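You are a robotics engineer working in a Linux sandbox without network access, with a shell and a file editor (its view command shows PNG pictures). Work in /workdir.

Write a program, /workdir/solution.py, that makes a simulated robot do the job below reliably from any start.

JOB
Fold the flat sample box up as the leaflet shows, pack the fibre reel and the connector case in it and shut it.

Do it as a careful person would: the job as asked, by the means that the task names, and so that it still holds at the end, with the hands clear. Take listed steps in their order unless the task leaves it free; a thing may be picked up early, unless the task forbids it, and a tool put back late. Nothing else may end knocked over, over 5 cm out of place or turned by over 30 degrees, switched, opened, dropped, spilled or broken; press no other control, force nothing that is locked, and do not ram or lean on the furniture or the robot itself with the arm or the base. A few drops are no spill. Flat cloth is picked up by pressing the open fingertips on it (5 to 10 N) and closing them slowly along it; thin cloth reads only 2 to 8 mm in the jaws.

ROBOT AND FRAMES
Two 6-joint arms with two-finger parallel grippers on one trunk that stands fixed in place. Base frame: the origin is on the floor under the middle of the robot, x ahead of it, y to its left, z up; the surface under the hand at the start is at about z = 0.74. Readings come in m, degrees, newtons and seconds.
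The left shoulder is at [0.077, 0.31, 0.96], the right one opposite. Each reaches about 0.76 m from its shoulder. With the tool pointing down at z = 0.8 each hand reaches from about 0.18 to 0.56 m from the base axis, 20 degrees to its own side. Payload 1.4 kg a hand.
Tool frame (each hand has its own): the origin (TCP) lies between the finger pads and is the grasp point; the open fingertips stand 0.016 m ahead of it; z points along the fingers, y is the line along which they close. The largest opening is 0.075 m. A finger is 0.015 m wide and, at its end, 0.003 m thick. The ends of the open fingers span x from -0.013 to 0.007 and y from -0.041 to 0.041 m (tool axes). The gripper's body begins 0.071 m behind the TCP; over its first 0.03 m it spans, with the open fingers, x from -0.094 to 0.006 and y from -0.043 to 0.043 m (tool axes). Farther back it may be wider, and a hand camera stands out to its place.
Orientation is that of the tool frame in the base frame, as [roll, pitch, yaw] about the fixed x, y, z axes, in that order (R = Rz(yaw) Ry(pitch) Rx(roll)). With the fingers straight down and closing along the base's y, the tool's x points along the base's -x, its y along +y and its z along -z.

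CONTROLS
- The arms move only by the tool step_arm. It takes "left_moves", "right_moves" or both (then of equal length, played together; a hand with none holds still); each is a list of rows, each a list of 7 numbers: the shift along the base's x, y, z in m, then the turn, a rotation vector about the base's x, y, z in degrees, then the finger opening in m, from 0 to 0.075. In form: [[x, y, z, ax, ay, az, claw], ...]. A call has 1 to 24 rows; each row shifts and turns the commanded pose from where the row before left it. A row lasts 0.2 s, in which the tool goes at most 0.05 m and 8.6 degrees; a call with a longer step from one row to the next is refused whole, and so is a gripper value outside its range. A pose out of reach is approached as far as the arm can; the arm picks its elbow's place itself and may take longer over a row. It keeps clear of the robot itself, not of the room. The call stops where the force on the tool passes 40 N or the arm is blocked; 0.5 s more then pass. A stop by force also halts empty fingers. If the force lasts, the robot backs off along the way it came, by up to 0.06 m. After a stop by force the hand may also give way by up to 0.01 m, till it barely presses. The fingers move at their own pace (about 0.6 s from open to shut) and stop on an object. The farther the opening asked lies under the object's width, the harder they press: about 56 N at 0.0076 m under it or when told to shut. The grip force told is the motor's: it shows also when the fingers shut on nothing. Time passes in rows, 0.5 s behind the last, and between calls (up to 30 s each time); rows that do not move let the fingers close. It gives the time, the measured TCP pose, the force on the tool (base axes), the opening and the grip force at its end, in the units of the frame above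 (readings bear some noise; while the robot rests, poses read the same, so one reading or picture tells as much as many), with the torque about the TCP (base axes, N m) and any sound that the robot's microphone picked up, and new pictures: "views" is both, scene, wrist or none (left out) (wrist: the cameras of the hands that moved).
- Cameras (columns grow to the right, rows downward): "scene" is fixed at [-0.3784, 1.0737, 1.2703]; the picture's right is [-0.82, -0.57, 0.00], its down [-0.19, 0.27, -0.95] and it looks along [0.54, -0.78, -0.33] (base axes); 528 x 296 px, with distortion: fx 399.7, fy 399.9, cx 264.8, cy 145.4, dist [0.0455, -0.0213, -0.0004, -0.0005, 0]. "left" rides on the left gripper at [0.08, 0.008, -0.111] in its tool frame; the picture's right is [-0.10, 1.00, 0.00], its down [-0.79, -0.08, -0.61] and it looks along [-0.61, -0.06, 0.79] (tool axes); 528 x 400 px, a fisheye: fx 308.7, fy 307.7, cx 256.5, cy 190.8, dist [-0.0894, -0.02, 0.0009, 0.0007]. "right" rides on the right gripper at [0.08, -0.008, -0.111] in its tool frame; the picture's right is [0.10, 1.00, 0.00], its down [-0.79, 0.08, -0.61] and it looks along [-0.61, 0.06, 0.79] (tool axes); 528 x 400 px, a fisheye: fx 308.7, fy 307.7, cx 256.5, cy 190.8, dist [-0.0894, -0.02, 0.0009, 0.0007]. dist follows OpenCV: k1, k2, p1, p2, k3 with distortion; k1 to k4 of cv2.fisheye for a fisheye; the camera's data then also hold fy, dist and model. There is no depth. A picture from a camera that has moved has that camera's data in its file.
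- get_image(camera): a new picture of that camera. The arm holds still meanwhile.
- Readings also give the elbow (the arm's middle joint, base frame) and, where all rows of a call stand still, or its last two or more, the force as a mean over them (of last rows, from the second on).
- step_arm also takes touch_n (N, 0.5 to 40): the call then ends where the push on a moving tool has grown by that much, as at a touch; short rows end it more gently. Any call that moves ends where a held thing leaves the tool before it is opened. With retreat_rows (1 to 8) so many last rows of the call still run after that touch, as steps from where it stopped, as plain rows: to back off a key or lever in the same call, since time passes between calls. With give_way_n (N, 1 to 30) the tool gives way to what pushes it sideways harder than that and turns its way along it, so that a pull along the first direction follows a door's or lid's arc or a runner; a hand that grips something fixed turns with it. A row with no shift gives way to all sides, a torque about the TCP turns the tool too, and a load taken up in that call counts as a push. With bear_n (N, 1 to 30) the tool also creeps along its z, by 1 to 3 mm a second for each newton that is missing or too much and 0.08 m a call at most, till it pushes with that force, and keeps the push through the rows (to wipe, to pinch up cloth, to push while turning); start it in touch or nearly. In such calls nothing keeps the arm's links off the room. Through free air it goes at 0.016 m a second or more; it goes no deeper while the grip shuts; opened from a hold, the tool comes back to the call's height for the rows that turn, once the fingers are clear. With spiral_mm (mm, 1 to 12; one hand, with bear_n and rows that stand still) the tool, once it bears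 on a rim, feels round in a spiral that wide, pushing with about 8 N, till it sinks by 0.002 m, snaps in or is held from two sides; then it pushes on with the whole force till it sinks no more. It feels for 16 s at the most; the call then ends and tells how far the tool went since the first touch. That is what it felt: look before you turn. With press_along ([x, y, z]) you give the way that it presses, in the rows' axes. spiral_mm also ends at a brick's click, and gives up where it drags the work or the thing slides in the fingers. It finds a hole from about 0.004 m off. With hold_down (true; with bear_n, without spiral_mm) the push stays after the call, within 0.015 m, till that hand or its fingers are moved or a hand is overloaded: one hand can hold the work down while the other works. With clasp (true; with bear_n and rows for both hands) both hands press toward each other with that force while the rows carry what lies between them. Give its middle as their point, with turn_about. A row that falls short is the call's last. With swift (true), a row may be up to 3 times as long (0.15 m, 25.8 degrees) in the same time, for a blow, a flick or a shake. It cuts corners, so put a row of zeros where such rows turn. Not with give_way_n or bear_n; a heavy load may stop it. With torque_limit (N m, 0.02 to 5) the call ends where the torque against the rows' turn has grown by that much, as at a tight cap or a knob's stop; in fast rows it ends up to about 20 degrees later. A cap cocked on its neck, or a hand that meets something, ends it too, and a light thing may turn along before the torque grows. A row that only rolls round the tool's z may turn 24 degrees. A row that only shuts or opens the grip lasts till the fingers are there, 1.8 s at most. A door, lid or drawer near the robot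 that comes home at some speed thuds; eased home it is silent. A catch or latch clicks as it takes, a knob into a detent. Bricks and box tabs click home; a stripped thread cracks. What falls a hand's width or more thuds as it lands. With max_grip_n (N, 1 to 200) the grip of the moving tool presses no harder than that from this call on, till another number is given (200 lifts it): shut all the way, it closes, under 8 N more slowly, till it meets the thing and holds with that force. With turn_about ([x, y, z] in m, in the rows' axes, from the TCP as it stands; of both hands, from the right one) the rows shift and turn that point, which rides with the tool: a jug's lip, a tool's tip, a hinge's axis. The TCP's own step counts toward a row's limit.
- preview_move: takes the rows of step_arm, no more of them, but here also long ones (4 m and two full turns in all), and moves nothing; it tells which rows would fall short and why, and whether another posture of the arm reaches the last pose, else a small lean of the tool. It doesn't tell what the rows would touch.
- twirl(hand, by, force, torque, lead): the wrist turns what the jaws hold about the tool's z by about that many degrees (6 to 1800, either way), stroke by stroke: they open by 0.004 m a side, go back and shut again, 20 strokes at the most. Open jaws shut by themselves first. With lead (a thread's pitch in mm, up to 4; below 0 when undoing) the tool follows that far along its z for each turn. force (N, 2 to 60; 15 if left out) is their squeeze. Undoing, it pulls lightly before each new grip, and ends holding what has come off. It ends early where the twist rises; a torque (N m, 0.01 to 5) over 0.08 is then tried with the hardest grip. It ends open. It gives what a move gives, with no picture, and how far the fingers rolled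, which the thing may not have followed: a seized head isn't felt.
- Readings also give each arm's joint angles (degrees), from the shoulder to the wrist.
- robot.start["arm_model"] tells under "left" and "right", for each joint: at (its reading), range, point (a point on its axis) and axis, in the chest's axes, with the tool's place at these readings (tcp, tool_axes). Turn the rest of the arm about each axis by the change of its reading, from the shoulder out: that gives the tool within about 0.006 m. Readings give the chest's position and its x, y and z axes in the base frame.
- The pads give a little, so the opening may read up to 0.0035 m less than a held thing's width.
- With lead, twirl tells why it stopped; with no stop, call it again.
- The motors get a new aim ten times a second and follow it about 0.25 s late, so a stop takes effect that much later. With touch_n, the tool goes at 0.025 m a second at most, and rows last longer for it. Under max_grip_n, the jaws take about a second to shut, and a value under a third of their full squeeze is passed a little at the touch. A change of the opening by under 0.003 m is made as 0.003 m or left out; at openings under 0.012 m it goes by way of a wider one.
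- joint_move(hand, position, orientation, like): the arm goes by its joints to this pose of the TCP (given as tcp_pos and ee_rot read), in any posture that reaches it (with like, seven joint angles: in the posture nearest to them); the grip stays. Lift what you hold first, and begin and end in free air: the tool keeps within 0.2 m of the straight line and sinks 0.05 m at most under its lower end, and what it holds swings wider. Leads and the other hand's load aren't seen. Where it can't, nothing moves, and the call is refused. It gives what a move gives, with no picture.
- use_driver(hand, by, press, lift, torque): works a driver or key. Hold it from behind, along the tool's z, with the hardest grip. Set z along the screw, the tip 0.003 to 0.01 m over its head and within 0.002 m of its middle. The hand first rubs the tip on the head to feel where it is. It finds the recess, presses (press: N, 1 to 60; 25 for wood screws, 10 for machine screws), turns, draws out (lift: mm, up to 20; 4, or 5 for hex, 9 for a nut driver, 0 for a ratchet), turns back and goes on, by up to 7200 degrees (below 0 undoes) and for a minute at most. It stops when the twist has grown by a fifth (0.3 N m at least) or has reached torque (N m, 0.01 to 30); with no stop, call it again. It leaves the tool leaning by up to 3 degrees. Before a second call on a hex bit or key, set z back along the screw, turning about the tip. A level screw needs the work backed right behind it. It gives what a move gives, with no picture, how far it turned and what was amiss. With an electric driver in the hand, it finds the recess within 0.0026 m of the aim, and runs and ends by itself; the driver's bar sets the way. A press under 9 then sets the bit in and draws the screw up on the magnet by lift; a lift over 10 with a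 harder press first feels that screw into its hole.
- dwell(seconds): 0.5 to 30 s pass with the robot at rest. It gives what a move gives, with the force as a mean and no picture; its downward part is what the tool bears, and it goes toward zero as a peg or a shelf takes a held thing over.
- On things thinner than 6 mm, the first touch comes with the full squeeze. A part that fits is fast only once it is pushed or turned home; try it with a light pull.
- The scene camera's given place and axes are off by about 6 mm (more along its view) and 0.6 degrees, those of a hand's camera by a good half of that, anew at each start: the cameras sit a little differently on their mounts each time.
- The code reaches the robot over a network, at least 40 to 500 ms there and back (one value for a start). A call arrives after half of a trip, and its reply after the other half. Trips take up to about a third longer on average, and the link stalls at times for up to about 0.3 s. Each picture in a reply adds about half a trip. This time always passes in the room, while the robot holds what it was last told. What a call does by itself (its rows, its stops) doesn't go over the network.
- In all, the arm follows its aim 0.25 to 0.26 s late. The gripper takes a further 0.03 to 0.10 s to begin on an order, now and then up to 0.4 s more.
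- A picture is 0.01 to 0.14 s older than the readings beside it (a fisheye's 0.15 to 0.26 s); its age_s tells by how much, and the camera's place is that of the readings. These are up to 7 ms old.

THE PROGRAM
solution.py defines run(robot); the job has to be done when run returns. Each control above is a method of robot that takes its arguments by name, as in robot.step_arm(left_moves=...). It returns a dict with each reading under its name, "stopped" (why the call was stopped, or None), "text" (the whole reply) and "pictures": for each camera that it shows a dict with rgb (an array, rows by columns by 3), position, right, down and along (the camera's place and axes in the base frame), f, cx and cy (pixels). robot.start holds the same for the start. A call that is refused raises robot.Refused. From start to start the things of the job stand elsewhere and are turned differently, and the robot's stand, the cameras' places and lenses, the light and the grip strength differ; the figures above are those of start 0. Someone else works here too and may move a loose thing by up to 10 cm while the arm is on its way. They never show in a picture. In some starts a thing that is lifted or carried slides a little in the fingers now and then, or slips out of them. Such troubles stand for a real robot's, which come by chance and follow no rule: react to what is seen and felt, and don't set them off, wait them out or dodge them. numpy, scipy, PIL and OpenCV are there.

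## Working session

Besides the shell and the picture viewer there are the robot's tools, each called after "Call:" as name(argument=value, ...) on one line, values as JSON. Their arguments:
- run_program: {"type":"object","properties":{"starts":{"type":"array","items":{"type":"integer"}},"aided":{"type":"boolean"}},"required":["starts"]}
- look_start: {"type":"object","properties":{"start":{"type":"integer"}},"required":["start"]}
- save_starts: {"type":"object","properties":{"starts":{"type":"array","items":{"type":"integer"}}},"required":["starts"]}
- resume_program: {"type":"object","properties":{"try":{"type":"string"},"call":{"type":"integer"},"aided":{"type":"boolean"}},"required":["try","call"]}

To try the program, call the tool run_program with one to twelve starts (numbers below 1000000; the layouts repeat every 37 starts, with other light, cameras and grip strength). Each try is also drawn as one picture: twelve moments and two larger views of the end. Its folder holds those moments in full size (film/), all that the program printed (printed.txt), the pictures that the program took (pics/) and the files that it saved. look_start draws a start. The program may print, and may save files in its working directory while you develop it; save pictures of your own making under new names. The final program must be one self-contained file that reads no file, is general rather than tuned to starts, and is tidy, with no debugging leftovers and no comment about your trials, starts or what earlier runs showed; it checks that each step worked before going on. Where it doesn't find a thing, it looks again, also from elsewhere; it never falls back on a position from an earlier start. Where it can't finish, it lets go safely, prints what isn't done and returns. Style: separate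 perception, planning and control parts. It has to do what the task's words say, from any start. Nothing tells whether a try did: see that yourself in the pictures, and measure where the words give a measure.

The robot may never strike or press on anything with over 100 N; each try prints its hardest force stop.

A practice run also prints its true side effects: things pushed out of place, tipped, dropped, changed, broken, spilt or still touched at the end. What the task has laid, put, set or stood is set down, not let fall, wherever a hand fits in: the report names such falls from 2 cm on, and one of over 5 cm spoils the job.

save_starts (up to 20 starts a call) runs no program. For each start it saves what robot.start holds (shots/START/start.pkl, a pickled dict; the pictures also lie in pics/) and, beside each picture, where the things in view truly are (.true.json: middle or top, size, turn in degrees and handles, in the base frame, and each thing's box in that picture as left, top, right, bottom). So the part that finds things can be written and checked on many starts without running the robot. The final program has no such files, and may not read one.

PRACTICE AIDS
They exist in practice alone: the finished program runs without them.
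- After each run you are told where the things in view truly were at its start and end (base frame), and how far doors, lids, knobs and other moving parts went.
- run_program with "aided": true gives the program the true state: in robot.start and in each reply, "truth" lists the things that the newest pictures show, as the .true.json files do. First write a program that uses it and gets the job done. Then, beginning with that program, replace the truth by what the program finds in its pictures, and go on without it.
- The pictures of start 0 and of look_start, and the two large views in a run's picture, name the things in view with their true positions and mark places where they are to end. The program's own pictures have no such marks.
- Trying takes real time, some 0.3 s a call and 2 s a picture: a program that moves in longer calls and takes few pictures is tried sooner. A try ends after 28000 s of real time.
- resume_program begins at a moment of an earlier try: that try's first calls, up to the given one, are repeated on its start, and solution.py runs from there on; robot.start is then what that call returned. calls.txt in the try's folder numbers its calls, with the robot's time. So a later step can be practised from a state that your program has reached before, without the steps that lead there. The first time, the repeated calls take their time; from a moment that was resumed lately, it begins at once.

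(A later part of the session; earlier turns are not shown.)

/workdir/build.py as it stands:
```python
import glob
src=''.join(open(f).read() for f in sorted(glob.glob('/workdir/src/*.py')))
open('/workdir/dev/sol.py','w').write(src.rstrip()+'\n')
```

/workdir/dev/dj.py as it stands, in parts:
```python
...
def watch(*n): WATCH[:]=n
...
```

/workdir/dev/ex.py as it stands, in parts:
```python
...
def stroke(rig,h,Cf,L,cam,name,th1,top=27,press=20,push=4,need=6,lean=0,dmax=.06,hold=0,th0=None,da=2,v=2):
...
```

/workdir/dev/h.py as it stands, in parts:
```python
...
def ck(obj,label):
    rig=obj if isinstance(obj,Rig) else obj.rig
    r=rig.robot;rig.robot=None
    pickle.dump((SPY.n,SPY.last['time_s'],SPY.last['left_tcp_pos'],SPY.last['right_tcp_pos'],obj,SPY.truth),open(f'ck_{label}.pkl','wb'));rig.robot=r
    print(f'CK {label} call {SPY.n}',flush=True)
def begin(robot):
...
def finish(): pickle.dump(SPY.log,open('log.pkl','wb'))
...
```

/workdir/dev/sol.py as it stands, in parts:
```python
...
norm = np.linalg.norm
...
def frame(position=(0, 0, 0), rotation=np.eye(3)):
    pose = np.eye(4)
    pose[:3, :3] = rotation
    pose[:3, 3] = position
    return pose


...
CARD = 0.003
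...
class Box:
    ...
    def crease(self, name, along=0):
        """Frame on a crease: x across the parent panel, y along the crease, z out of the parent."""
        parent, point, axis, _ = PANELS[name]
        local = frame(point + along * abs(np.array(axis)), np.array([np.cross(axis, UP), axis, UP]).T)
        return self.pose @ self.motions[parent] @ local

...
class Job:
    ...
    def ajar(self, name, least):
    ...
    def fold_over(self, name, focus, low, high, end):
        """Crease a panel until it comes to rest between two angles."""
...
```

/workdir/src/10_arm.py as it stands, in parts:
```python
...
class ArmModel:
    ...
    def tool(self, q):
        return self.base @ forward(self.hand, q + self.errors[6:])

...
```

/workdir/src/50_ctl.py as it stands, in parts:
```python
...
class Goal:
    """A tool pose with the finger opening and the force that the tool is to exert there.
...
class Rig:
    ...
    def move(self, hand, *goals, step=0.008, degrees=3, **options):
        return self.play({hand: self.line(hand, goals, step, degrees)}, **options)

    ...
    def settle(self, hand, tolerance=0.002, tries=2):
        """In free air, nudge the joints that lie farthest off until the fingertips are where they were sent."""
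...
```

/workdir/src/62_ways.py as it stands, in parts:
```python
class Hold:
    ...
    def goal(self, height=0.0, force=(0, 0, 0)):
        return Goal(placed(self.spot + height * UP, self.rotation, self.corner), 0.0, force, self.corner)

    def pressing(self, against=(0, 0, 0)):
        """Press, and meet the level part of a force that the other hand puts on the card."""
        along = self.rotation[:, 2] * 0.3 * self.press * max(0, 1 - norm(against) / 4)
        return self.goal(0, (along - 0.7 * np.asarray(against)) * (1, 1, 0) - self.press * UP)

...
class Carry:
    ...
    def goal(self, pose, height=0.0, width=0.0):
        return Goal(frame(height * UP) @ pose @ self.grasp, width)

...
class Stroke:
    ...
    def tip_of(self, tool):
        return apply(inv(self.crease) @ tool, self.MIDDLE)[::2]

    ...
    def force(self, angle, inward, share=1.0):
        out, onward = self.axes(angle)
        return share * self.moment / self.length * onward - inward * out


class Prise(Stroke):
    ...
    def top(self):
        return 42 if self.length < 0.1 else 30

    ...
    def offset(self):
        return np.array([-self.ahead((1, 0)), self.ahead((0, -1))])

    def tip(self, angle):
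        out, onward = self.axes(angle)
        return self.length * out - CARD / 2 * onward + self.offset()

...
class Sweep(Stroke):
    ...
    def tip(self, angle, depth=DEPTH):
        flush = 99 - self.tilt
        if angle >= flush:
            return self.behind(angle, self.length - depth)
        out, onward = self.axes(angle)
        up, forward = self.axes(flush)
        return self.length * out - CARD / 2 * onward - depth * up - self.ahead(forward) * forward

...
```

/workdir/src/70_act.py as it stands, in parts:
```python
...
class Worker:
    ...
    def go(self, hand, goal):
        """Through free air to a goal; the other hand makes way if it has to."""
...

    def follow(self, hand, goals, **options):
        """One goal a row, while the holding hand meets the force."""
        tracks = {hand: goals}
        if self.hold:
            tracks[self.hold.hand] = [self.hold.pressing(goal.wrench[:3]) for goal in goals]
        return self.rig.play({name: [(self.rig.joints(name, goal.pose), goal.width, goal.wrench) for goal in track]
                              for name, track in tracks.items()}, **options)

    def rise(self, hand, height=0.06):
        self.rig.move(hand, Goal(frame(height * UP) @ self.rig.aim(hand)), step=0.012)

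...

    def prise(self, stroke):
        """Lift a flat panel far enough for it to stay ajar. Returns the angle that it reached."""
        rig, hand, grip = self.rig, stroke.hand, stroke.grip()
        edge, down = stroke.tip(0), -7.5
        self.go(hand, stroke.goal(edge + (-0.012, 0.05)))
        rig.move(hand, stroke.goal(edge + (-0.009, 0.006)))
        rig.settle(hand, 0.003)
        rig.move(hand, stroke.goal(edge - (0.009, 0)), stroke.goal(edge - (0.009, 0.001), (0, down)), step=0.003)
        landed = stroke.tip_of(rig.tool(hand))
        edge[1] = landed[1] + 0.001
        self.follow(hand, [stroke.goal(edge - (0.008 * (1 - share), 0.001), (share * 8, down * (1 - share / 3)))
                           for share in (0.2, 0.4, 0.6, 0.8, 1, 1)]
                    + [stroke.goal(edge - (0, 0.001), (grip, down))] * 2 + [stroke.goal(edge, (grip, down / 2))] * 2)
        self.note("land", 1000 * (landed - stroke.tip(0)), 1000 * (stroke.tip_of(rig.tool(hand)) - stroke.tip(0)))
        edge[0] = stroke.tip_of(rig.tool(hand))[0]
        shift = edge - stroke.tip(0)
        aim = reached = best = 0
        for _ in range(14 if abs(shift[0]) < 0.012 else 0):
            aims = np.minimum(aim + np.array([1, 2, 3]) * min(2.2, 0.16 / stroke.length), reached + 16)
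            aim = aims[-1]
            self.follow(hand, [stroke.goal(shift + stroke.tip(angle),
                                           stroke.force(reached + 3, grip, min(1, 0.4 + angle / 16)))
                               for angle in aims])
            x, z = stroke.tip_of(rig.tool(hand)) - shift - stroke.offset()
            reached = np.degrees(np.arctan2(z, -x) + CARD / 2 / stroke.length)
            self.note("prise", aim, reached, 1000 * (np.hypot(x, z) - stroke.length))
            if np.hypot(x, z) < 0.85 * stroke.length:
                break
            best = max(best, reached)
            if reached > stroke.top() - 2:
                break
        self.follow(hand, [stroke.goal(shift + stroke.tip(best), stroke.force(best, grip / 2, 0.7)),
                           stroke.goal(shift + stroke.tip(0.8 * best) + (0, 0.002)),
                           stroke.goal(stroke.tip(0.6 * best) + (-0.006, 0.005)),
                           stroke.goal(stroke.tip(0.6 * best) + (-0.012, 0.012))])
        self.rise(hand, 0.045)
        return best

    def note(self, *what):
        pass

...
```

```bash
cd /workdir; cat src/60_plan.py src/64_steps.py; cat dev/h.py
```

```text
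# ---------------------------------------------------------------------------
# Planning
# ---------------------------------------------------------------------------

HOVER = 0.06        # height from which the hands come down on their work
AMPLE = 0.015       # leeway beyond which more is of no use


def stance(camera_side, lean=0, roll=0):
    """Tool orientation, fingers down. camera_side is the heading of the tool's x in degrees;
    lean tips the hand toward its camera, roll toward its +y finger."""
    return rz(camera_side) @ rx(180) @ ry(-lean) @ rx(roll)


def tilted(direction, angle, camera_side):
    """Tool orientation with the hand tipped by an angle toward a heading."""
    return turn(rz(direction)[:, 1], np.radians(angle)) @ stance(camera_side)


def placed(point, rotation, at=(0, 0, TIP)):
    """Tool pose that puts its point `at` on a point."""
    return frame(np.asarray(point) - rotation @ at, rotation)


def lowest_corner(rotation):
    """The point of the shut fingertips that meets a level surface."""
    corners = np.array(list(product((-0.005, 0.007), (-0.003, 0.003), [TIP])))
    weights = np.exp(-(corners - corners[0]) @ rotation[2] / 0.0004)
    return weights @ corners / weights.sum()


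def other(hand):
    return HANDS[hand == "left"]


def rest_pose(hand):
    return frame((0.31, 0.38 if hand == "left" else -0.38, 0.93), stance(180))


class Room:
    """The table's near edge and left end, and the leaflet, whose frame has x pointing away from its foot."""

    def __init__(self, edge, end, leaflet):
        self.edge, self.end, self.leaflet = edge, end, leaflet

    def leaflet_gap(self, balls):
        x, y, z = apply(inv(self.leaflet), balls[:, :3]).T
        sides = np.array([0.47 * z - 0.88 * x, abs(y) - 0.215, z - 0.27])
        return (norm(np.maximum(sides, 0), axis=0) + np.minimum(sides.max(0), 0) - balls[:, 3]).min()


class Item:
    """A thing to be packed: a block or a disc at a pose on the table."""

    SIZES = {"reel": np.array([0.054, 0.054, 0.026]), "case": np.array([0.081, 0.047, 0.024])}

    def __init__(self, name, pose):
        self.name, self.pose, self.size = name, pose, self.SIZES[name]

    def gap(self, balls):
        local = carried(inv(self.pose), balls)
        return gap_to_block(local, self.size * (-0.5, -0.5, 0), self.size * (0.5, 0.5, 1))

    def gap_to_outline(self, points):
        """Distance in plan to the convex outline of some points."""
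        borders = ConvexHull(points[:, :2]).equations
        reach = 0.027 if self.name == "reel" else abs(borders[:, :2] @ self.pose[:2, :2]) @ self.size[:2] / 2
        return (borders[:, :2] @ self.pose[:2, 3] + borders[:, 2] - reach).max()


class Reach:
    """What one hand would do at some goals: its leeway and the room that its arm would take."""

    def __init__(self, hand, leeway, balls=None, sent=None, share=1.0):
        self.hand, self.leeway, self.balls, self.sent, self.share = hand, leeway, balls, sent, share

    def leeway_to(self, reach):
        return min(gap_between(self.balls, reach.balls) - 0.008, gap_between(self.sent, reach.sent) - 0.02)


class Planner:
    """Chooses stances and ways that keep clear of the robot, the room and the box."""

    def __init__(self, rig, room, box):
        self.rig, self.room, self.box = rig, room, box
        self.items = {}

    def leeway(self, balls, sent, box, touched):
        gaps = [min(gap_to_block(sent, *block) for block in BODY_BLOCKS) - 0.02,
                self.room.leaflet_gap(balls) - 0.012,
                (balls[BULK, 2] - balls[BULK, 3]).min() - TABLE_Z - 0.004,
                box.gap(balls[BULK]), 2 * box.gap(balls[FINGERS], touched)]
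        gaps += [item.gap(balls) for name, item in self.items.items() if name not in touched]
        return min(gaps)

    def reach(self, hand, goals, box=None, touched=()):
        """Judge goals for one hand; `touched` names what its fingers are meant to meet."""
        model, leeway, share = self.rig.model(hand), 1.0, 1.0
        joints = []
        for goal in goals:
            joints.append(model.joints(goal.pose))
            leeway = min(leeway, 0.0015 * (joint_room(joints[-1]) - 2))
            if leeway < 0:
                return Reach(hand, leeway - 0.05)
        for goal in goals[:1] + goals[1:][-1:]:
            leeway = min(leeway, 0.003 * (joint_room(model.joints(frame(HOVER * UP) @ goal.pose)) - 1))
        balls, guarded = [], []
        for goal, q in zip(goals, joints):
            strain, given = strain_for(hand, q, goal.wrench)
            balls.append(model.hull(q, goal.width))
            sent = hull(hand, q + strain, goal.width)
            guarded += [sent[GUARDED], balls[-1][GUARDED]]
            leeway = min(leeway, 0.003 * joint_room(q + strain),
                         self.leeway(balls[-1], sent, box or self.box, touched))
            share = min(share, given)
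        return Reach(hand, leeway, np.concatenate(balls), np.concatenate(guarded), share)

    def parked(self, hand):
        """The room that a hand takes where it is."""
        servo = self.rig.servos[hand]
        balls = self.rig.model(hand).hull(servo.q, servo.width)
        sent = hull(hand, servo.q + servo.strain, servo.width)
        return Reach(hand, 1.0, balls, np.r_[balls[GUARDED], sent[GUARDED]])

    @staticmethod
    def worth(reach, cost, beside=None):
        leeway = reach.leeway
        if beside is not None and leeway > -0.02:
            leeway = min(leeway, reach.leeway_to(beside))
        return min(leeway, AMPLE) + 3 * min(leeway, 0) - cost

    def ranked(self, hand, options, box=None, touched=(), beside=None):
        """Options (anything with key goals and a cost) as (worth, option, reach), best first."""
        judged = [(option, self.reach(hand, option.keys(), box, touched)) for option in options]
        ranking = [(self.worth(reach, option.cost + 0.02 * (1 - reach.share), beside), option, reach)
                   for option, reach in judged]
        return sorted(ranking, key=lambda entry: -entry[0])

    def best_pair(self, firsts, seconds, cost=lambda a, b: 0):
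        """The best two options, one from each ranking, that can be carried out side by side."""
        best = (-np.inf, None, None)
        for worth_a, a, reach_a in firsts:
            for worth_b, b, reach_b in seconds:
                bound = min(worth_a, worth_b) + 0.3 * max(worth_a, worth_b) - cost(a, b)
                if bound > best[0] and reach_a.balls is not None and reach_b.balls is not None:
                    apart = reach_a.leeway_to(reach_b)
                    worth = bound + min(apart - AMPLE, 0) + 3 * min(apart, 0)
                    if worth > best[0]:
                        best = (worth, a, b)
        return best

    def route(self, hand, end, width):
        """Joint angles by way of which a hand gets to the angles `end`, and the leeway that they lack."""
        model, start = self.rig.model(hand), self.rig.servos[hand].aim
        beside = self.parked(other(hand))

        def raised(q, height):
            pose = model.tool(q)
            inward = np.r_[sided(hand, frame(JOINT_POINTS[0]))[:2, 3] - pose[:2, 3], 0]
            higher = [model.joints(frame(height * UP + share * inward) @ pose) for share in (0, 0.07, 0.15)]
            return next((angles for angles in higher if joint_room(angles) > 1), q)

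        def free(q):
            balls = model.hull(q, width)
            here = Reach(hand, 1.0, balls, balls[GUARDED])
            return min(self.leeway(balls, balls, self.box, ()), self.box.gap(balls), here.leeway_to(beside),
                       (balls[FINGERS, 2] - balls[FINGERS, 3]).min() - TABLE_Z)

        def lack(way):
            joints = spread_out([start, *way, end], np.radians(4))
            tips = np.array([model.tool(q)[:3, 3] for q in joints])
            wanted = np.minimum(ends + 0.25 * cdist(tips, tips[[0, -1]]) - 0.003, 0.02).min(1)
            return max(need - free(q) for need, q in zip(wanted, joints))

        ends = np.array([free(start), free(end)])
        rest = model.joints(rest_pose(hand))
        ways = [[]] + [[raised(start, height), raised(end, height)] for height in (0.05, 0.11, 0.17)]
        for height in (0.04, 0.12):
            first, last = raised(start, height), raised(end, height)
            ways += [[first, np.r_[first[:5], last[5]], last], [first, np.r_[last[:5], first[5]], last],
                     [first, np.r_[rest[:5], first[5]], np.r_[rest[:5], last[5]], last]]
        best = ([], np.inf)
        for way in ways:
            best = min(best, (way + [end], lack(way)), key=lambda entry: entry[1])
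            if best[1] <= 0:
                break
        return best[0], max(best[1], -ends[1])


def spread_out(points, step):
    """Points along a polyline, at most a step apart in every coordinate."""
    legs = [np.linspace(a, b, int(abs(b - a).max() / step) + 2)[1:] for a, b in zip(points, points[1:])]
    return np.concatenate([points[:1], *legs])


CREASE_MOMENT = 0.73    # N m for each metre of crease
GOOD = 0.012            # worth of a plan that needs no bettering

# kind of panel: reach from crease to edge, length of crease, places along it, places of the holding hand
FOLDS = {
    "side": (0.043, 0.146, (-0.045, 0, 0.045), (0.06, 0.085), (-0.045, 0, 0.045)),
    "wing": (0.035, 0.132, (-0.012, 0.015, 0.04), (0.055, 0.08), (-0.04, 0, 0.04)),
    "flap": (0.035, 0.157, (-0.045, 0, 0.045), (0.055, 0.07), (-0.045, 0, 0.045)),
    "front": (0.0915, 0.174, (-0.015, 0.015), (0.06, 0.085), (-0.03, 0, 0.03)),
    "back": (0.1876, 0.173, (-0.04, 0, 0.04), (0.03, 0.06), (-0.03, 0, 0.03)),
}


def kind(name):
    return name[0] if isinstance(name, tuple) else name


class Plan:
    """A stroke of one hand, with the hold that the other hand keeps meanwhile."""

    def __init__(self, worth=-1.0, stroke=None, hold=None):
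        self.worth, self.stroke, self.hold = worth, stroke, hold


class Tactics:
    """Plans the steps of the folding: which hand does what, and where the box has to lie for it."""

    def __init__(self, planner):
        self.planner = planner

    def together(self, box, strokes, touched, spots, press, slack, present=None):
        """The best stroke and hold, by either hand; `slack` is how far aside the hold may be."""
        planner, best = self.planner, Plan()
        spots = [spot for spot in spots if spot[0] > planner.room.edge + 0.02]

        def cost(stroke, hold):
            return 0.3 * max(0, abs(apply(inv(stroke.crease), hold.spot)[1]) - slack)

        for hand in HANDS:
            firsts = planner.ranked(hand, strokes(hand), box, touched)[:8]
            if firsts and 1.3 * firsts[0][0] > best.worth and firsts[0][0] > -0.02 and spots:
                seconds = planner.ranked(other(hand), Hold.options(other(hand), spots, press), box)[:30]
                if present and present.hand != hand:
                    seconds += [(worth + 0.004, *rest) for worth, *rest in planner.ranked(other(hand), [present], box)]
                best = max(best, Plan(*planner.best_pair(firsts, seconds, cost)), key=lambda plan: plan.worth)
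        return best

    def level_stroke(self, way, box, name, touched, slack, present, spots=None, press=15.0, **details):
        length, width, alongs, levers, asides = FOLDS[kind(name)]
        creases = [box.crease(name, along) for along in alongs]
        creases = [c for c in creases if way is not Prise or apply(c, (-length, 0, 0))[0] > self.planner.room.edge + 0.02]
        spots = spots or [apply(box.crease(name, aside), (lever, 0, CARD / 2)) for lever in levers for aside in asides]

        def strokes(hand):
            return [option for crease in creases
                    for option in way.options(hand, crease, length, CREASE_MOMENT * width, **details)]

        return self.together(box, strokes, touched, spots, press, slack, present)

    def prise(self, box, name, present=None):
        touched = {"front": ["front", "rim", "inner"], "back": ["back", "lid", "flap"]}.get(name, [name])
        return self.level_stroke(Prise, box, name, touched, 0.03, present, press=12 if len(touched) > 1 else 15)

    def sweep(self, box, name, present=None):
        touched = [name] + [child for child, panel in PANELS.items() if panel[0] == name]
        return self.level_stroke(Sweep, box, name, touched, 0.09, present)

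    def roll(self, box, name, present=None):
        spots = [box.point(x, y) for x in (-0.035, 0, 0.035) for y in (0.03, 0.05)]
        touched = ["front", "rim", "inner", ("front ear", 1), ("front ear", -1)]
        return self.level_stroke(Roll, box, name, touched, 0.06, present, spots, 12)

    def raise_lid(self, box, name, present=None):
        spots = [box.point(x, y) for x in (-0.035, 0, 0.035) for y in (-0.03, 0)]
        return self.level_stroke(Close, box, name, ["back", "lid", "flap"], 0.09, present, spots, 10,
                                 span=(box.angle("back") + box.angle("lid") + 8, 120))

    def tuck(self, box, name, present=None):
        crease = box.folded({("side", name[1]): 90}).crease(name, -0.012 * name[1])
        spots = [box.point(x, y) for x in (-0.04, 0.04) for y in (-0.145, -0.04, 0.04, 0.16, 0.23)]
        return self.together(box, lambda hand: Tuck.options(hand, crease, 0.04, CREASE_MOMENT * 0.038),
                             [name, ("side", name[1])], spots, 9, 1.0, present)

    def worth(self, box, steps, enough):
        """The worth of the poorest of some steps (planning method, panel), if it is above `enough`."""
        least = 1.0
        for method, name in steps:
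            least = min(least, method(box, name).worth)
            if least <= enough:
                break
        return least

    def room_for(self, box):
        """How far the box keeps from the leaflet, the robot, the items and from falling off the table."""
        planner = self.planner
        corners = box.corners()
        points = np.c_[corners, np.zeros(len(corners))]
        gaps = [planner.room.leaflet_gap(points), gap_to_block(points, *BODY_BLOCKS[1]),
                box.middle()[0] - planner.room.edge - 0.03, planner.room.end - corners[:, 1].max() + 0.1]
        high = points[points[:, 2] > TABLE_Z + 0.03]
        gaps += [gap_to_block(high, BODY_BLOCKS[0][0] - 0.03 * UP, BODY_BLOCKS[0][1])] if len(high) else []
        return min(gaps + [item.gap_to_outline(corners) for item in planner.items.values()])

    def way_to(self, box, pose):
        """Poses of the box on its way to another pose."""
        middle = frame(apply(inv(box.pose), box.middle()) * (1, 1, 0))
        count = int(max(norm(pose[:3, 3] - box.pose[:3, 3]) / 0.02,
                        np.degrees(abs(wrap(heading(pose) - heading(box.pose)))) / 5)) + 2
        return [blend(box.pose @ middle, pose @ middle, t) @ inv(middle) for t in np.linspace(0, 1, count)]

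    def mover(self, box, pose):
        """The best way to bring the box to a pose: by a standing wall if there is one, else by dragging."""
        planner, poses = self.planner, self.way_to(box, pose)
        walls = [name for name in (("side", 1), ("side", -1), "front") if 65 < box.angle(name) < 110]
        if "front" in walls and box.angle("rim") + box.angle("inner") < 160:
            walls.remove("front")
        clear = min(self.room_for(box.at(on_way)) for on_way in poses)
        if clear < min(0.012, self.room_for(box) - 0.003):
            return -1.0, None
        ranking = []
        for hand in HANDS:
            if walls:
                options = [option for wall in walls for option in Carry.options(hand, box, wall, poses)]
            else:
                spots = [box.point(0, y) for y in (0.05, 0, 0.14)]
                spots = [spot for spot in spots if min(spot[0], spot[0] + pose[0, 3] - box.pose[0, 3]) > planner.room.edge + 0.02]
                options = Drag.options(hand, spots, pose[:3, 3] - box.pose[:3, 3])
            ranking += planner.ranked(hand, options, Box(box.pose))[:1]
        return max(ranking, key=lambda entry: entry[0], default=(-1.0, None))[:2]

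    def place_for(self, box, steps, focus):
        """Where the box should lie for some steps, as the move that brings it there (None to stay)."""
        best = (self.worth(box, steps, -1) + 0.002 + min(0, self.room_for(box) - 0.01), None)
        yaw = heading(box.pose)
        yaws = [np.pi * round(yaw / np.pi) + np.radians(off) for off in (0, 25, -25)] if box.raised else [yaw]
        poses = [on_table(x, y, yaw) @ frame((-focus[0], -focus[1], 0))
                 for yaw in yaws for x in np.arange(0.29, 0.5, 0.03) for y in (-0.12, -0.05, 0.02, 0.09, 0.16, 0.23)]

        def effort(pose):
            x, y, _ = apply(pose, (*focus, 0))
            return (0.01 * norm(pose[:3, 3] - box.pose[:3, 3]) + 0.02 * np.hypot(x - 0.38, 0.5 * (y - 0.02))
                    + 0.005 * abs(np.sin(heading(pose))))

        for pose in sorted(poses, key=effort):
            if best[0] > GOOD - effort(pose):
                break
            room = self.room_for(box.at(pose))
            if room > 0.012:
                loss = effort(pose) + 0.3 * max(0, 0.03 - room)
                worth = self.worth(box.at(pose), steps, best[0] + loss) - loss
                if worth > best[0]:
                    ease, move = self.mover(box, pose)
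                    if min(worth, ease + 0.004) > best[0]:
                        best = (min(worth, ease + 0.004), move)
        return best


import sys,os,glob,pickle,time,traceback
import numpy as np
import sol
from sol import *
np.set_printoptions(suppress=True,linewidth=200,precision=4)
SHORT={'left side':'sL','right side':'sR','left front ear':'feL','right front ear':'feR','left back ear':'beL','right back ear':'beR','front wall':'fr','wall top':'rim','inner wall':'in','back wall':'bk','lid':'lid','lid flap':'flap','left lid wing':'wL','right lid wing':'wR'}
class Spy:
    def __init__(s,robot): s.r=robot;s.start=robot.start;s.Refused=robot.Refused;s.n=0;s.log=[];s.last=robot.start;s.truth={};s.note(robot.start)
    def note(s,r):
        s.fresh={t['name']:t for t in r.get('truth',[])};s.truth.update(s.fresh)
    nbad=0
    def bad(s,r):
        print('  !!',s.n,r.get('stopped'),[l[:5]+l[58:220] for l in r['text'].split('\n') if 'out of reach' in l]);s.nbad+=1
        if s.nbad>s.maxbad: raise SystemExit('too many')
    maxbad=6
    def __getattr__(s,name):
        def call(**kw):
            r=getattr(s.r,name)(**kw);s.n+=1;s.note(r)
            if 'left_tcp_pos' in r and name!='preview_move': s.last=r
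            rig=getattr(s,'__dict__').get('rig')
            s.log.append((s.n,name,kw,{k:v for k,v in r.items() if k!='pictures' or True},{h:(v.aim.copy(),v.q.copy(),rig.model(h).errors.copy(),v.play.copy()) for h,v in rig.servos.items()} if rig else None))
            if r.get('stopped') or ('out of reach' in r.get('text','') and name!='preview_move'): s.bad(r)
            for k in r:
                if 'sound' in k or 'heard' in k: print('  ~~',s.n,k,r[k])
            return r
        return call
SPY=None
def st(label=''):
    T=SPY.fresh;o=[f"{SHORT[n[16:]]}={t['now']:.0f}" for n,t in sorted(T.items()) if n[16:] in SHORT and abs(t['now'])>.6]
    b=T.get('flat sample box')
    print(f'[{SPY.n}] {label}:',' '.join(o),'|',(b['centre'],b['yaw'],b['tilt']) if b else '',flush=True)
def truebox():
    import common;return common.boxpose(SPY.fresh if 'flat sample box' in SPY.fresh else SPY.truth)
def ck(obj,label):
    rig=obj if isinstance(obj,Rig) else obj.rig
    r=rig.robot;rig.robot=None
    pickle.dump((SPY.n,SPY.last['time_s'],SPY.last['left_tcp_pos'],SPY.last['right_tcp_pos'],obj,SPY.truth),open(f'ck_{label}.pkl','wb'));rig.robot=r
    print(f'CK {label} call {SPY.n}',flush=True)
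def begin(robot):
    global SPY
    SPY=Spy(robot)
    if robot.start['time_s']==0: return SPY,None,None
    for f in sorted(glob.glob('/workdir/runs/*/ck_*.pkl'),reverse=True):
        try: n,t,l,r,obj,T=pickle.load(open(f,'rb'))
        except Exception: continue
        if 'left_tcp_pos' in robot.start and abs(t-robot.start['time_s'])<3 and np.allclose(l,robot.start['left_tcp_pos'],atol=3e-4) and np.allclose(r,robot.start['right_tcp_pos'],atol=3e-4):
            SPY.n=n;SPY.truth={**T,**SPY.truth};rig=obj if isinstance(obj,Rig) else obj.rig;rig.robot=SPY;SPY.rig=rig
            print('resumed',f[14:]);return SPY,obj,os.path.basename(f)[3:-4]
    raise SystemExit('no checkpoint')
def finish(): pickle.dump(SPY.log,open('log.pkl','wb'))
def snap(*cams):
    for c in cams or('scene',): SPY.get_image(camera=c)
```

```bash
cd /workdir; cat runs/041_start1/printed.txt | tail -30; ls runs/041_start1/pics | tail; cat dev/v.py; cat src/00_head.py | head -100
```

```text
resumed 040_start1/ck_park.pkl

position 10 Drag:l@[0.42 0.12]z[ 0. -0.] | 
[56] obs [0.358 0.025] -5.9 tilt 0 
plan ('side', 1) 13 Prise:l(90,-1,5)@[0.43 0.02] Hold:r@[0.35 0.03]z[0.3 0.3] | CK held call 60
land [-10.1  -0.5] st [ 3.1  2.9 -0.5] dr [ 1.  1. -1.] a 0.0
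0.2 [-9.4  0.2] st [-0.2  3.3  1.5] dr [-1.  1. -1.] a 0.0
0.4 [-8.9  0.5] st [-0.3  3.9  3.3] dr [-1.  1. -1.] a 0.0
0.6 [-5.9  1.1] st [0.1 3.4 5.6] dr [-1.  1. -1.] a 0.0
0.8 [-1.1  0.8] st [0.  4.  6.7] dr [-1.  1. -1.] a 0.0
1 [1.6 0.1] st [-0.4  5.1  7.7] dr [-1.  1. -1.] a -0.0
seat [1.2 1.1] st [1.  3.8 8.1] dr [-1.  1. -1.] a -0.0
ease [2.3 1.2] st [-0.1  2.5  9.4] dr [-1.   0.5  0.6] a -0.0
land [-8.7 -0.9] st [ 3.8  2.8 -0. ] dr [ 1.  1. -1.] a 0.1
0.2 [-8.4  1.2] st [0.9 2.6 2.5] dr [-1.  1. -1.] a 0.1
0.4 [-8.   1.5] st [1.2 2.5 5. ] dr [-1.  1. -1.] a 0.1
0.6 [-7.7  1.3] st [0.9 3.3 6.8] dr [-1.  1. -1.] a 0.1
0.8 [0.9 1.3] st [1.5 2.6 8.2] dr [-1.  1. -1.] a 0.1
1 [2.  1.3] st [ 1.5  2.9 10.3] dr [-1.  1. -1.] a 0.0
seat [1.9 0.7] st [2.  3.  9.3] dr [-1.  1. -1.] a 0.0
ease [2.2 1.6] st [ 0.9  2.  11. ] dr [-1.   0.6  0.8] a 0.0
095_left.json
095_left.png
097_left.json
097_left.png
105_left.json
105_left.png
113_left.json
113_left.png
115_left.json
115_left.png
"""v.py RUN [last N | names...]: montage of a run's pictures to /tmp/v.png"""
import sys,glob,cv2,numpy as np
run=glob.glob(f'/workdir/runs/{int(sys.argv[1]):03d}_*')[0]
a=sys.argv[2:];cam=[x for x in a if x in('left','right','scene','film')];num=[x for x in a if x.lstrip('-').isdigit()];opt=dict(x.split('=') for x in a if '=' in x)
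fs=sorted(glob.glob(run+('/film/*.png' if 'film' in cam else '/pics/*.png')))
if cam and 'film' not in cam: fs=[f for f in fs if any(c in f.split('/')[-1] for c in cam)]
if len(num)==1 and int(num[0])<0: fs=fs[int(num[0]):]
elif num: fs=[fs[int(i)] for i in num]
W=int(opt.get('w',528));n=int(opt.get('n',3));ims=[]
for f in fs:
    im=cv2.imread(f)
    if 'crop' in opt and ('scene' in f or 'film' in f): x0,y0,x1,y1=map(int,opt['crop'].split(','));im=im[y0:y1,x0:x1]
    im=(255*(im/255.)**.8).astype(np.uint8);im=cv2.resize(im,(W,int(im.shape[0]*W/im.shape[1])),interpolation=cv2.INTER_CUBIC)
    cv2.putText(im,f.split('/')[-1][:-4],(3,14),0,.5,(0,0,255),1);ims.append(im)
rows=[]
for i in range(0,len(ims),n):
    r=ims[i:i+n];H=max(x.shape[0] for x in r);r=[np.pad(x,((0,H-x.shape[0]),(0,0),(0,0))) for x in r];r+=[r[0]*0]*(n-len(r));rows.append(np.hstack(r))
cv2.imwrite('/tmp/v.png',np.vstack(rows));print(len(fs),rows[0].shape)
"""Fold the flat sample box, pack the fibre reel and the connector case, and shut the lid.

Parts: geometry, models of the arm and of the box, perception, calibration, control,
planning, and the job itself. Lengths are in metres, poses are 4x4 matrices.
"""
from itertools import product

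import cv2
import numpy as np
from scipy.ndimage import map_coordinates
from scipy.optimize import least_squares
from scipy.spatial import ConvexHull
from scipy.spatial.distance import cdist
from scipy.spatial.transform import Rotation

HANDS = ("left", "right")
TABLE_Z = 0.74
UP = np.array([0.0, 0.0, 1.0])
inv = np.linalg.inv
norm = np.linalg.norm


class Trouble(Exception):
    """A step of the job could not be done."""


# ---------------------------------------------------------------------------
# Geometry
# ---------------------------------------------------------------------------

def turn(axis, angle):
    """Rotation matrix about a unit axis, angle in radians."""
    x, y, z = axis
    k = np.array([[0.0, -z, y], [z, 0.0, -x], [-y, x, 0.0]])
    return np.eye(3) + np.sin(angle) * k + (1 - np.cos(angle)) * k @ k


def rx(degrees):
    return turn((1, 0, 0), np.radians(degrees))


def ry(degrees):
    return turn((0, 1, 0), np.radians(degrees))


def rz(degrees):
    return turn((0, 0, 1), np.radians(degrees))


def frame(position=(0, 0, 0), rotation=np.eye(3)):
    pose = np.eye(4)
    pose[:3, :3] = rotation
    pose[:3, 3] = position
    return pose


def hinge(point, axis, angle):
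    """Motion that turns about the line through point along axis."""
    rotation = turn(axis, angle)
    return frame(np.asarray(point) - rotation @ point, rotation)


def apply(pose, points):
    return np.asarray(points, float) @ pose[:3, :3].T + pose[:3, 3]


def from_vector(v):
    """Pose from a shift and a rotation vector."""
    angle = norm(v[3:6])
    return frame(v[:3], turn(np.asarray(v[3:6]) / angle, angle) if angle > 1e-12 else np.eye(3))


def rotation_vector(rotation):
    return Rotation.from_matrix(rotation[:3, :3]).as_rotvec()


def to_vector(pose):
    return np.r_[pose[:3, 3], rotation_vector(pose)]


def blend(a, b, t):
    """Pose at the share t of the straight way from a to b."""
    swing = from_vector(np.r_[0, 0, 0, t * rotation_vector(b[:3, :3] @ a[:3, :3].T)])
    return frame(a[:3, 3] + t * (b[:3, 3] - a[:3, 3]), swing[:3, :3] @ a[:3, :3])


def on_table(x, y, yaw):
    return frame((x, y, TABLE_Z), turn((0, 0, 1), yaw))


def heading(pose):
    return np.arctan2(pose[1, 0], pose[0, 0])


def wrap(angle):
    return (angle + np.pi) % (2 * np.pi) - np.pi
```

```bash
cd /workdir; ls runs/041_start1/pics/*.png; python3 - <<'E'
import cv2,glob,numpy as np
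fs=sorted(glob.glob('runs/041_start1/pics/*left.png'))[-6:]
ims=[]
for f in fs:
    im=cv2.imread(f)[130:290,170:370];im=cv2.resize(im,None,fx=2.6,fy=2.6,interpolation=cv2.INTER_CUBIC);cv2.putText(im,f[-12:-4],(3,14),0,.5,(0,0,255),1);ims.append(im)
cv2.imwrite('/tmp/v.png',np.vstack([np.hstack(ims[:3]),np.hstack(ims[3:])]))
E
```

```text
runs/041_start1/pics/068_scene.png
runs/041_start1/pics/075_scene.png
runs/041_start1/pics/087_left.png
runs/041_start1/pics/095_left.png
runs/041_start1/pics/097_left.png
runs/041_start1/pics/105_left.png
runs/041_start1/pics/113_left.png
runs/041_start1/pics/115_left.png
```

View /tmp/v.png

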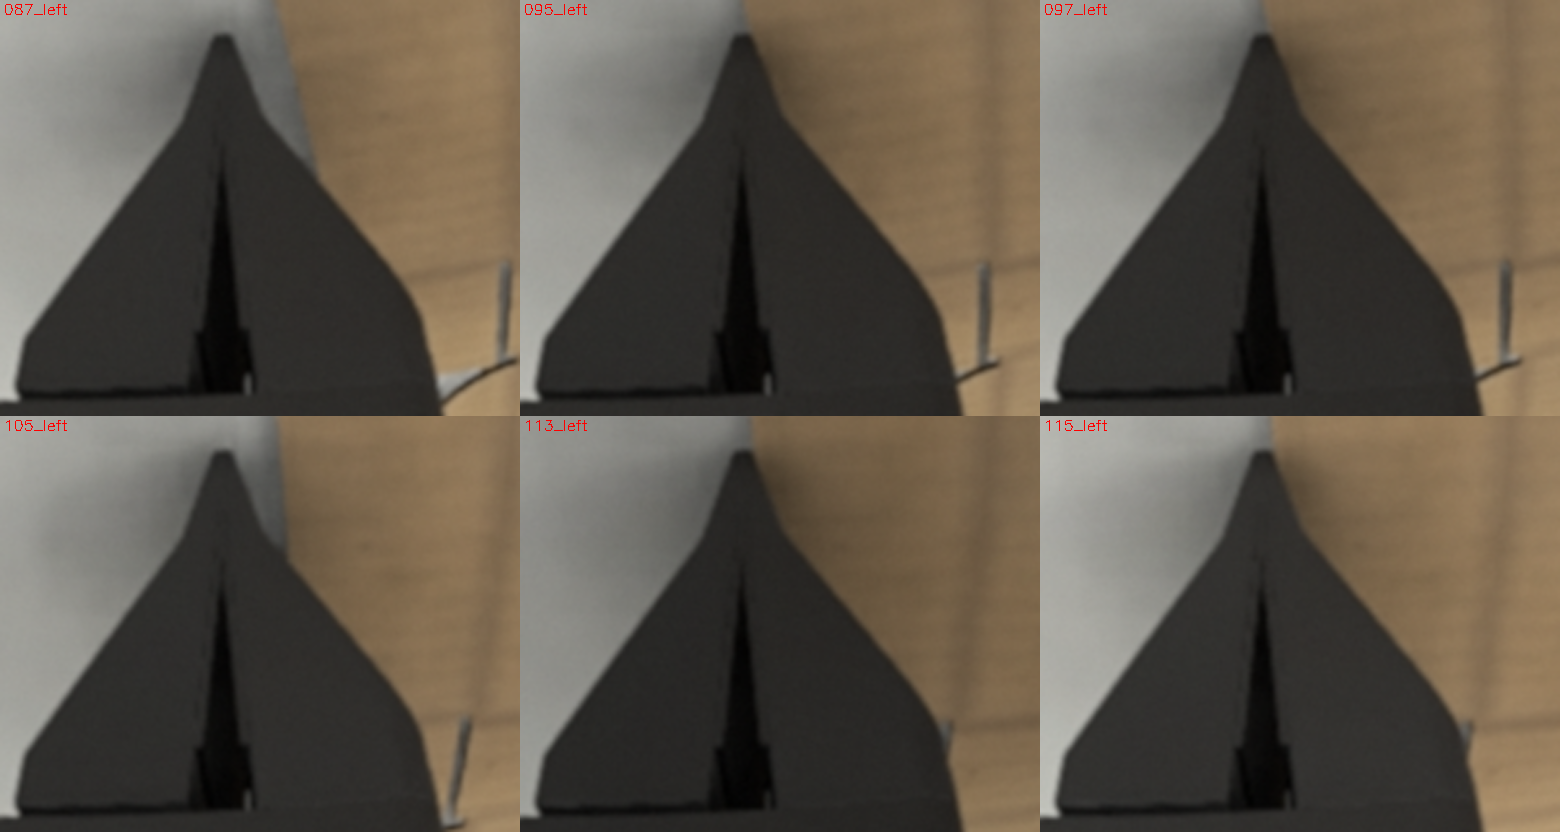

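```bash
cd /workdir; python3 - <<'E'
import re
p='src/70_act.py';s=open(p).read()
a=s.index('    def prise(self, stroke):');b=s.index('    def note(self')
new='''    def prise(self, stroke):
        """Lift a flat panel far enough for it to stay ajar. Returns the angle that it reached.

        The tips land beside the edge and are sent to it by force alone: only the wrist yields,
        so that they stay on the table."""
        rig, hand, grip = self.rig, stroke.hand, stroke.grip()
        beside = stroke.tip(0) - (0.008, 0)
        self.go(hand, stroke.goal(beside + (-0.003, 0.05)))
        rig.move(hand, stroke.goal(beside + (0, 0.007)))
        rig.settle(hand, 0.003)
        rig.move(hand, stroke.goal(beside), stroke.goal(beside - (0, 0.001), (0, -4)), step=0.003)
        landed = stroke.tip_of(rig.tool(hand))
        self.follow(hand, [stroke.goal(beside - (0, 0.001), (push, -4)) for push in (3, 6, 8, 9.5, 10, 10, 10)], 0.5)
        seat = rig.tool(hand)
        shift = stroke.tip_of(seat) - stroke.tip(0)
        self.note("land", 1000 * (landed - stroke.tip(0)), 1000 * shift)
        rig.servos[hand].aim = rig.servos[hand].q

        def lifted(angle, force, off=(0, 0)):
            x, z = stroke.tip(angle) - stroke.tip(0) + off
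            return Goal(frame(stroke.crease[:3, :3] @ (x, 0, z)) @ seat, 0.0, stroke.crease[:3, :3] @ (force[0], 0, force[1]))

        aim = reached = best = 0
        for _ in range(14 if abs(shift[0]) < 0.012 else 0):
            aims = np.minimum(aim + np.array([1, 2, 3]) * min(2.2, 0.16 / stroke.length), reached + 16)
            aim = aims[-1]
            self.follow(hand, [lifted(angle, stroke.force(reached + 3, grip, min(1, angle / 14))) for angle in aims])
            x, z = stroke.tip_of(rig.tool(hand)) - shift - stroke.offset()
            reached = np.degrees(np.arctan2(z, -x) + CARD / 2 / stroke.length)
            self.note("prise", aim, reached, 1000 * (np.hypot(x, z) - stroke.length))
            if np.hypot(x, z) < 0.85 * stroke.length:
                break
            best = max(best, reached)
            if reached > stroke.top() - 2:
                break
        self.follow(hand, [lifted(best, stroke.force(best, grip / 2, 0.7)), lifted(0.8 * best, (0, 0), (0, 0.002)),
                           lifted(0.6 * best, (0, 0), (-0.006, 0.005)), lifted(0.6 * best, (0, 0), (-0.012, 0.012))])
        self.rise(hand, 0.045)
        return best

'''
s=s[:a]+new+s[b:]
s=s.replace('''    def follow(self, hand, goals, **options):
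        """One goal a row, while the holding hand meets the force."""''','''    def follow(self, hand, goals, met=0.7, **options):
        """One goal a row, while the holding hand meets a share of the force."""''').replace("self.hold.pressing(goal.wrench[:3])","self.hold.pressing(met * goal.wrench[:3])")
open(p,'w').write(s)
p='src/62_ways.py';s=open(p).read()
s=s.replace("max(0, 1 - norm(against) / 4)","max(0, 1 - norm(against) / 3)").replace("(along - 0.7 * np.asarray(against))","(along - against)")
open(p,'w').write(s)
E
python3 build.py; cat > solution.py <<'E'
import sys; sys.path.insert(0,'/workdir/dev')
from dj import *
def run(robot):
    spy,j,label=begin(robot);rig=j.rig;w=j.worker;name=('side',1);watch(name)
    try:
        j.fold_over(name,(.06,0),84,91,158);ck(j,'side1')
    except BaseException: traceback.print_exc(limit=-3,file=sys.stdout)
    finally: finish()
E
```

```text
(no output)
```

Call:
resume_program(try="041_start1", call=60, aided=true)

```text
start 1: the program ran to its end; ended at 173 s after 20 calls; force stops 1, the hardest at 40 N; side effects: sample box is still touched; picture: runs/042_start1/film.png
truly, at the start (base frame, m): flat sample box middle [0.434, 0.067, 0.741], turned -3.0 degrees; fibre reel middle [0.481, -0.137, 0.753], turned -35.0 degrees; flat sample box inside top [0.435, 0.068, 0.743], turned -3.0 degrees; connector case middle [0.465, -0.249, 0.752], turned 51.0 degrees; flat sample box left side middle [0.326, 0.072, 0.741], turned to 0.0 degrees (shut 90.0, open 0.0); flat sample box left back ear middle [0.332, 0.17, 0.741], turned to 0.0 degrees (shut 90.0, open 0.0); flat sample box back wall middle [0.44, 0.165, 0.741], turned to -0.0 degrees (shut 90.0, open 0.0); flat sample box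 left front ear middle [0.321, -0.028, 0.741], turned to -0.0 degrees (shut 90.0, open 0.0); flat sample box left lid wing middle [0.347, 0.266, 0.741], turned to 0.0 degrees (shut 90.0, open 0.0); flat sample box front wall middle [0.429, -0.032, 0.741], turned to -0.0 degrees (shut 90.0, open 0.0); flat sample box lid middle [0.445, 0.258, 0.741], turned to 0.0 degrees (shut 90.0, open 0.0); flat sample box wall top middle [0.428, -0.056, 0.741], turned to -0.0 degrees (shut 90.0, open 0.0); flat sample box inner wall middle [0.427, -0.081, 0.741], turned to 0.0 degrees (shut 90.0, open 0.0); flat sample box right side middle [0.542, 0.061, 0.741], turned to 0.0 degrees (shut 90.0, open 0.0); flat sample box right back ear middle [0.547, 0.158, 0.741], turned to 0.0 degrees (shut 90.0, open 0.0); flat sample box lid flap middle [0.449, 0.346, 0.741], turned to 0.0 degrees (shut 90.0, open 0.0)
truly, at the end (base frame, m): flat sample box middle [0.351, 0.024, 0.741], turned -6.0 degrees; fibre reel middle [0.34, -0.428, 0.753], turned 0.0 degrees; flat sample box inside top [0.352, 0.025, 0.743], turned -6.0 degrees; flat sample box right side middle [0.459, 0.013, 0.742], turned to 0.9 degrees (shut 90.0, open 0.0); flat sample box front wall middle [0.342, -0.074, 0.742], turned to 0.0 degrees (shut 90.0, open 0.0); flat sample box back wall middle [0.361, 0.121, 0.742], turned to 0.0 degrees (shut 90.0, open 0.0); flat sample box left side middle [0.244, 0.034, 0.742], turned to 0.0 degrees (shut 90.0, open 0.0); flat sample box right back ear middle [0.468, 0.11, 0.742], turned to 0.0 degrees (shut 90.0, open 0.0); flat sample box right front ear middle [0.449, -0.087, 0.742], turned to 0.0 degrees (shut 90.0, open 0.0); flat sample box wall top middle [0.339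, -0.099, 0.742], turned to -0.0 degrees (shut 90.0, open 0.0); flat sample box left front ear middle [0.234, -0.066, 0.742], turned to 0.0 degrees (shut 90.0, open 0.0); flat sample box inner wall middle [0.337, -0.123, 0.742], turned to -0.0 degrees (shut 90.0, open 0.0); flat sample box left back ear middle [0.254, 0.131, 0.742], turned to 0.0 degrees (shut 90.0, open 0.0); flat sample box lid middle [0.37, 0.214, 0.742], turned to -0.0 degrees (shut 90.0, open 0.0); flat sample box right lid wing middle [0.468, 0.207, 0.742], turned to 0.0 degrees (shut 90.0, open 0.0); flat sample box left lid wing middle [0.273, 0.226, 0.742], turned to 0.0 degrees (shut 90.0, open 0.0)
truly, parts that move: flat sample box left side turns from 90 (shut) to 0 (open) degrees: 0 at the start, 0 to 0 on the way, 0 at the end; flat sample box left back ear turns from 90 (shut) to 0 (open) degrees: 0 at the start, 0 to 0 on the way, 0 at the end; flat sample box back wall turns from 90 (shut) to 0 (open) degrees: -0 at the start, -0 to -0 on the way, 0 at the end; flat sample box left front ear turns from 90 (shut) to 0 (open) degrees: -0 at the start, -0 to -0 on the way, 0 at the end; flat sample box left lid wing turns from 90 (shut) to 0 (open) degrees: 0 at the start, 0 to 0 on the way, 0 at the end; flat sample box front wall turns from 90 (shut) to 0 (open) degrees: -0 at the start, -0 to -0 on the way, 0 at the end; flat sample box lid turns from 90 (shut) to 0 (open) degrees: 0 at the start, 0 to 0 on the way, -0 at the end; flat sample box wall top turns from 90 (shut) to 0 (open) degrees: -0 at the start, -0 to -0 on the way, -0 at the end
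resumed 041_start1/ck_held.pkl

position 15 None | 
plan ('side', 1) 15 Prise:l(90,-1,5)@[0.43 0.02] Hold:r@[0.34 0.03]z[0.3 0.3] | 
land [-5.9  0.1] [-3.4 -0.2] | 7,5,-9=1 | 
[70] obs sR=1 [0.353 0.024] -5.8 tilt 0 
plan ('side', 1) 14 Prise:l(-90,-1,5)@[0.43 0.02] Hold:r@[0.34 0.03]z[0.3 0.3] | 
land [-8.7  0.2] [-5.2 -1.1] | 7,12,-6=4 | 13,156,-30=1 |   !! 80 stopped in row 4 (right hand): the force on the tool passed its limit at 40 N (the readings are from after the stop) (forearm on the other arm); the commanded pose is now the measured one []
Traceback (most recent call last):
  File "/workdir/dev/sol.py", line 805, in move
    return self.play({hand: self.line(hand, goals, step, degrees)}, **options)
                            ~~~~~~~~~^^^^^^^^^^^^^^^^^^^^^^^^^^^^
  File "/workdir/dev/sol.py", line 790, in line
    track.append((self.joints(hand, blend(poses[i], poses[i + 1], t)),
                  ~~~~~~~~~~~^^^^^^^^^^^^^^^^^^^^^^^^^^^^^^^^^^^^^^^^
  File "/workdir/dev/sol.py", line 743, in joints
    raise Trouble(f"the {hand} hand cannot reach {pose[:3, 3].round(3)}")
sol.Trouble: the left hand cannot reach [0.502 0.01  0.777]
```

```bash
cd /workdir; cat dev/tr.py; grep -n "land" runs/038_start1/printed.txt runs/040_start1/printed.txt | cut -c1-260; echo; cat runs/033_start1/printed.txt | tail -30 | cut -c1-200
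```

```text
"""tr.py RUN hand name a b : tip track in the true crease frame"""
import sys;sys.path.insert(0,'/workdir/dev')
from dj import *
import types
run=glob.glob(f'/workdir/runs/{int(sys.argv[1]):03d}_*')[0];hand=sys.argv[2];name=eval(sys.argv[3]) if sys.argv[3][0]=='(' else sys.argv[3];a,b=map(int,sys.argv[4:6])
L=pickle.load(open(run+'/log.pkl','rb'));H.SPY=types.SimpleNamespace(truth={},fresh={})
s=sys.argv[6] if len(sys.argv)>6 else '1'
off=pickle.load(open(sorted(glob.glob(f'/workdir/runs/*_start{s}/ck_start.pkl'))[-1],'rb'))[4].off
for n,f,kw,r,sv in L:
    H.SPY.fresh={t['name']:t for t in r.get('truth',[])};H.SPY.truth.update(H.SPY.fresh)
    if not a<=n<=b or f!='step_arm' or hand+'_moves' not in kw: continue
    aim,_,err,play=sv[hand];q=np.radians(np.delete(r[hand+'_joint angles'],2));M=ArmModel(hand,err)
    C=inv(Box(off@tpose(),tfolds()).crease(name));T=M.tool(q-play);A=M.tool(aim)
    p=lambda T:(apply(C@T,(.001,0,TIP))*1000).round(1)
    print(n,len(kw[hand+'_moves']),'aim',p(A),'at',p(T),'z',np.degrees((C@T)[:2,2]).round(1),'w',round(r[hand+'_width']*1000,1),'F',(C[:3,:3]@r[hand+'_force']).round(0),'ang',tfolds()[name])
runs/040_start1/printed.txt:11:land [-11.8  -0.6] [5.4 1.4] | 7,123,-33=1 | 
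runs/040_start1/printed.txt:14:land [-7.1 -1.2] [1.5 1.6] | 7,8,-0=6 | 13,12,-1=8 | 20,139,-30=0 | 
runs/040_start1/printed.txt:17:land [-10.2  -1.3] [1.2371 1.3747] | 7,7,-0=5 | 13,8,-1=6 | 20,12,-1=9 | 26,126,-32=-0 | 
runs/040_start1/printed.txt:20:land [-7.7 -1.1] [2.3 1.5] | 7,6,0=4 | 13,98,-36=0 | 

resumed 031_start1/ck_dragged.pkl
hold right (115, 35, 90, 24)
sweep ['lid flap', 'lid'] -90 52
felt [5.5 1.  8.6] [-0.9 -1.5 -6.7] pin p=1 pre=4 down=4 land [-38.6   2. ] pre 0.0(35.8,0.7) 0.0(35.8,0.8) 0.0(35.7,1.0) | 0.1(35.6,1.0) 1.7(35.3,1.3) 5.9(35.3,1.3) 6.8(34.9,1.7) 10.1(34.7,1.7) 10.4(
sweep ['lid flap', 'lid'] -90 52
felt [7.2 0.7 8.6] [-2.4 -1.3 -8. ] pin p=1 pre=6 down=5 land [-39.    1.7] pre 0.0(34.6,1.0) 0.0(34.6,0.9) 0.0(34.5,1.2) | 0.1(34.4,1.5) 0.3(34.4,1.8) 1.0(34.0,1.9) 4.5(34.1,2.0) 6.9(34.0,2.0) 7.6(33
sweep ['lid flap', 'lid'] -90 52
felt [8.3 0.7 5.6] [-3.9 -1.2 -9. ] pin p=-12 pre=8 down=7 land [-37.7   2.7] pre -0.0(33.4,2.0) 0.0(33.2,1.9) 0.0(32.7,2.0) | 0.1(33.0,2.3) 1.3(32.7,2.3) 1.8(32.7,2.8) 3.3(32.6,2.7) 6.1(32.6,3.1) 6.9
sweep ['lid flap', 'lid'] -90 52
felt [8.8 1.  5.8] [-4.2 -1.  -9.3] pin p=1 pre=8 down=6 land [-39.2   1.7] pre -0.0(34.5,0.8) 0.0(34.6,0.8) 0.1(34.4,1.2) | 0.2(34.4,1.3) 1.7(34.3,1.8) 4.5(34.2,1.8) 6.8(33.8,2.0) 8.6(33.8,2.1) 11.8(
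sweep ['lid flap', 'lid'] -90 52
felt [11.3  0.9  0.6] [ -6.3  -0.9 -10.6] pin p=1 pre=11 down=7 land [-37.9   1.6] pre -0.0(33.0,1.2) 0.0(33.0,1.1) 0.0(33.0,1.5) | 0.1(33.0,1.4) 0.3(32.9,1.9) 3.5(33.0,1.9) 8.1(32.7,2.1) 8.8(32.5,2.1
CK flap call 191
```

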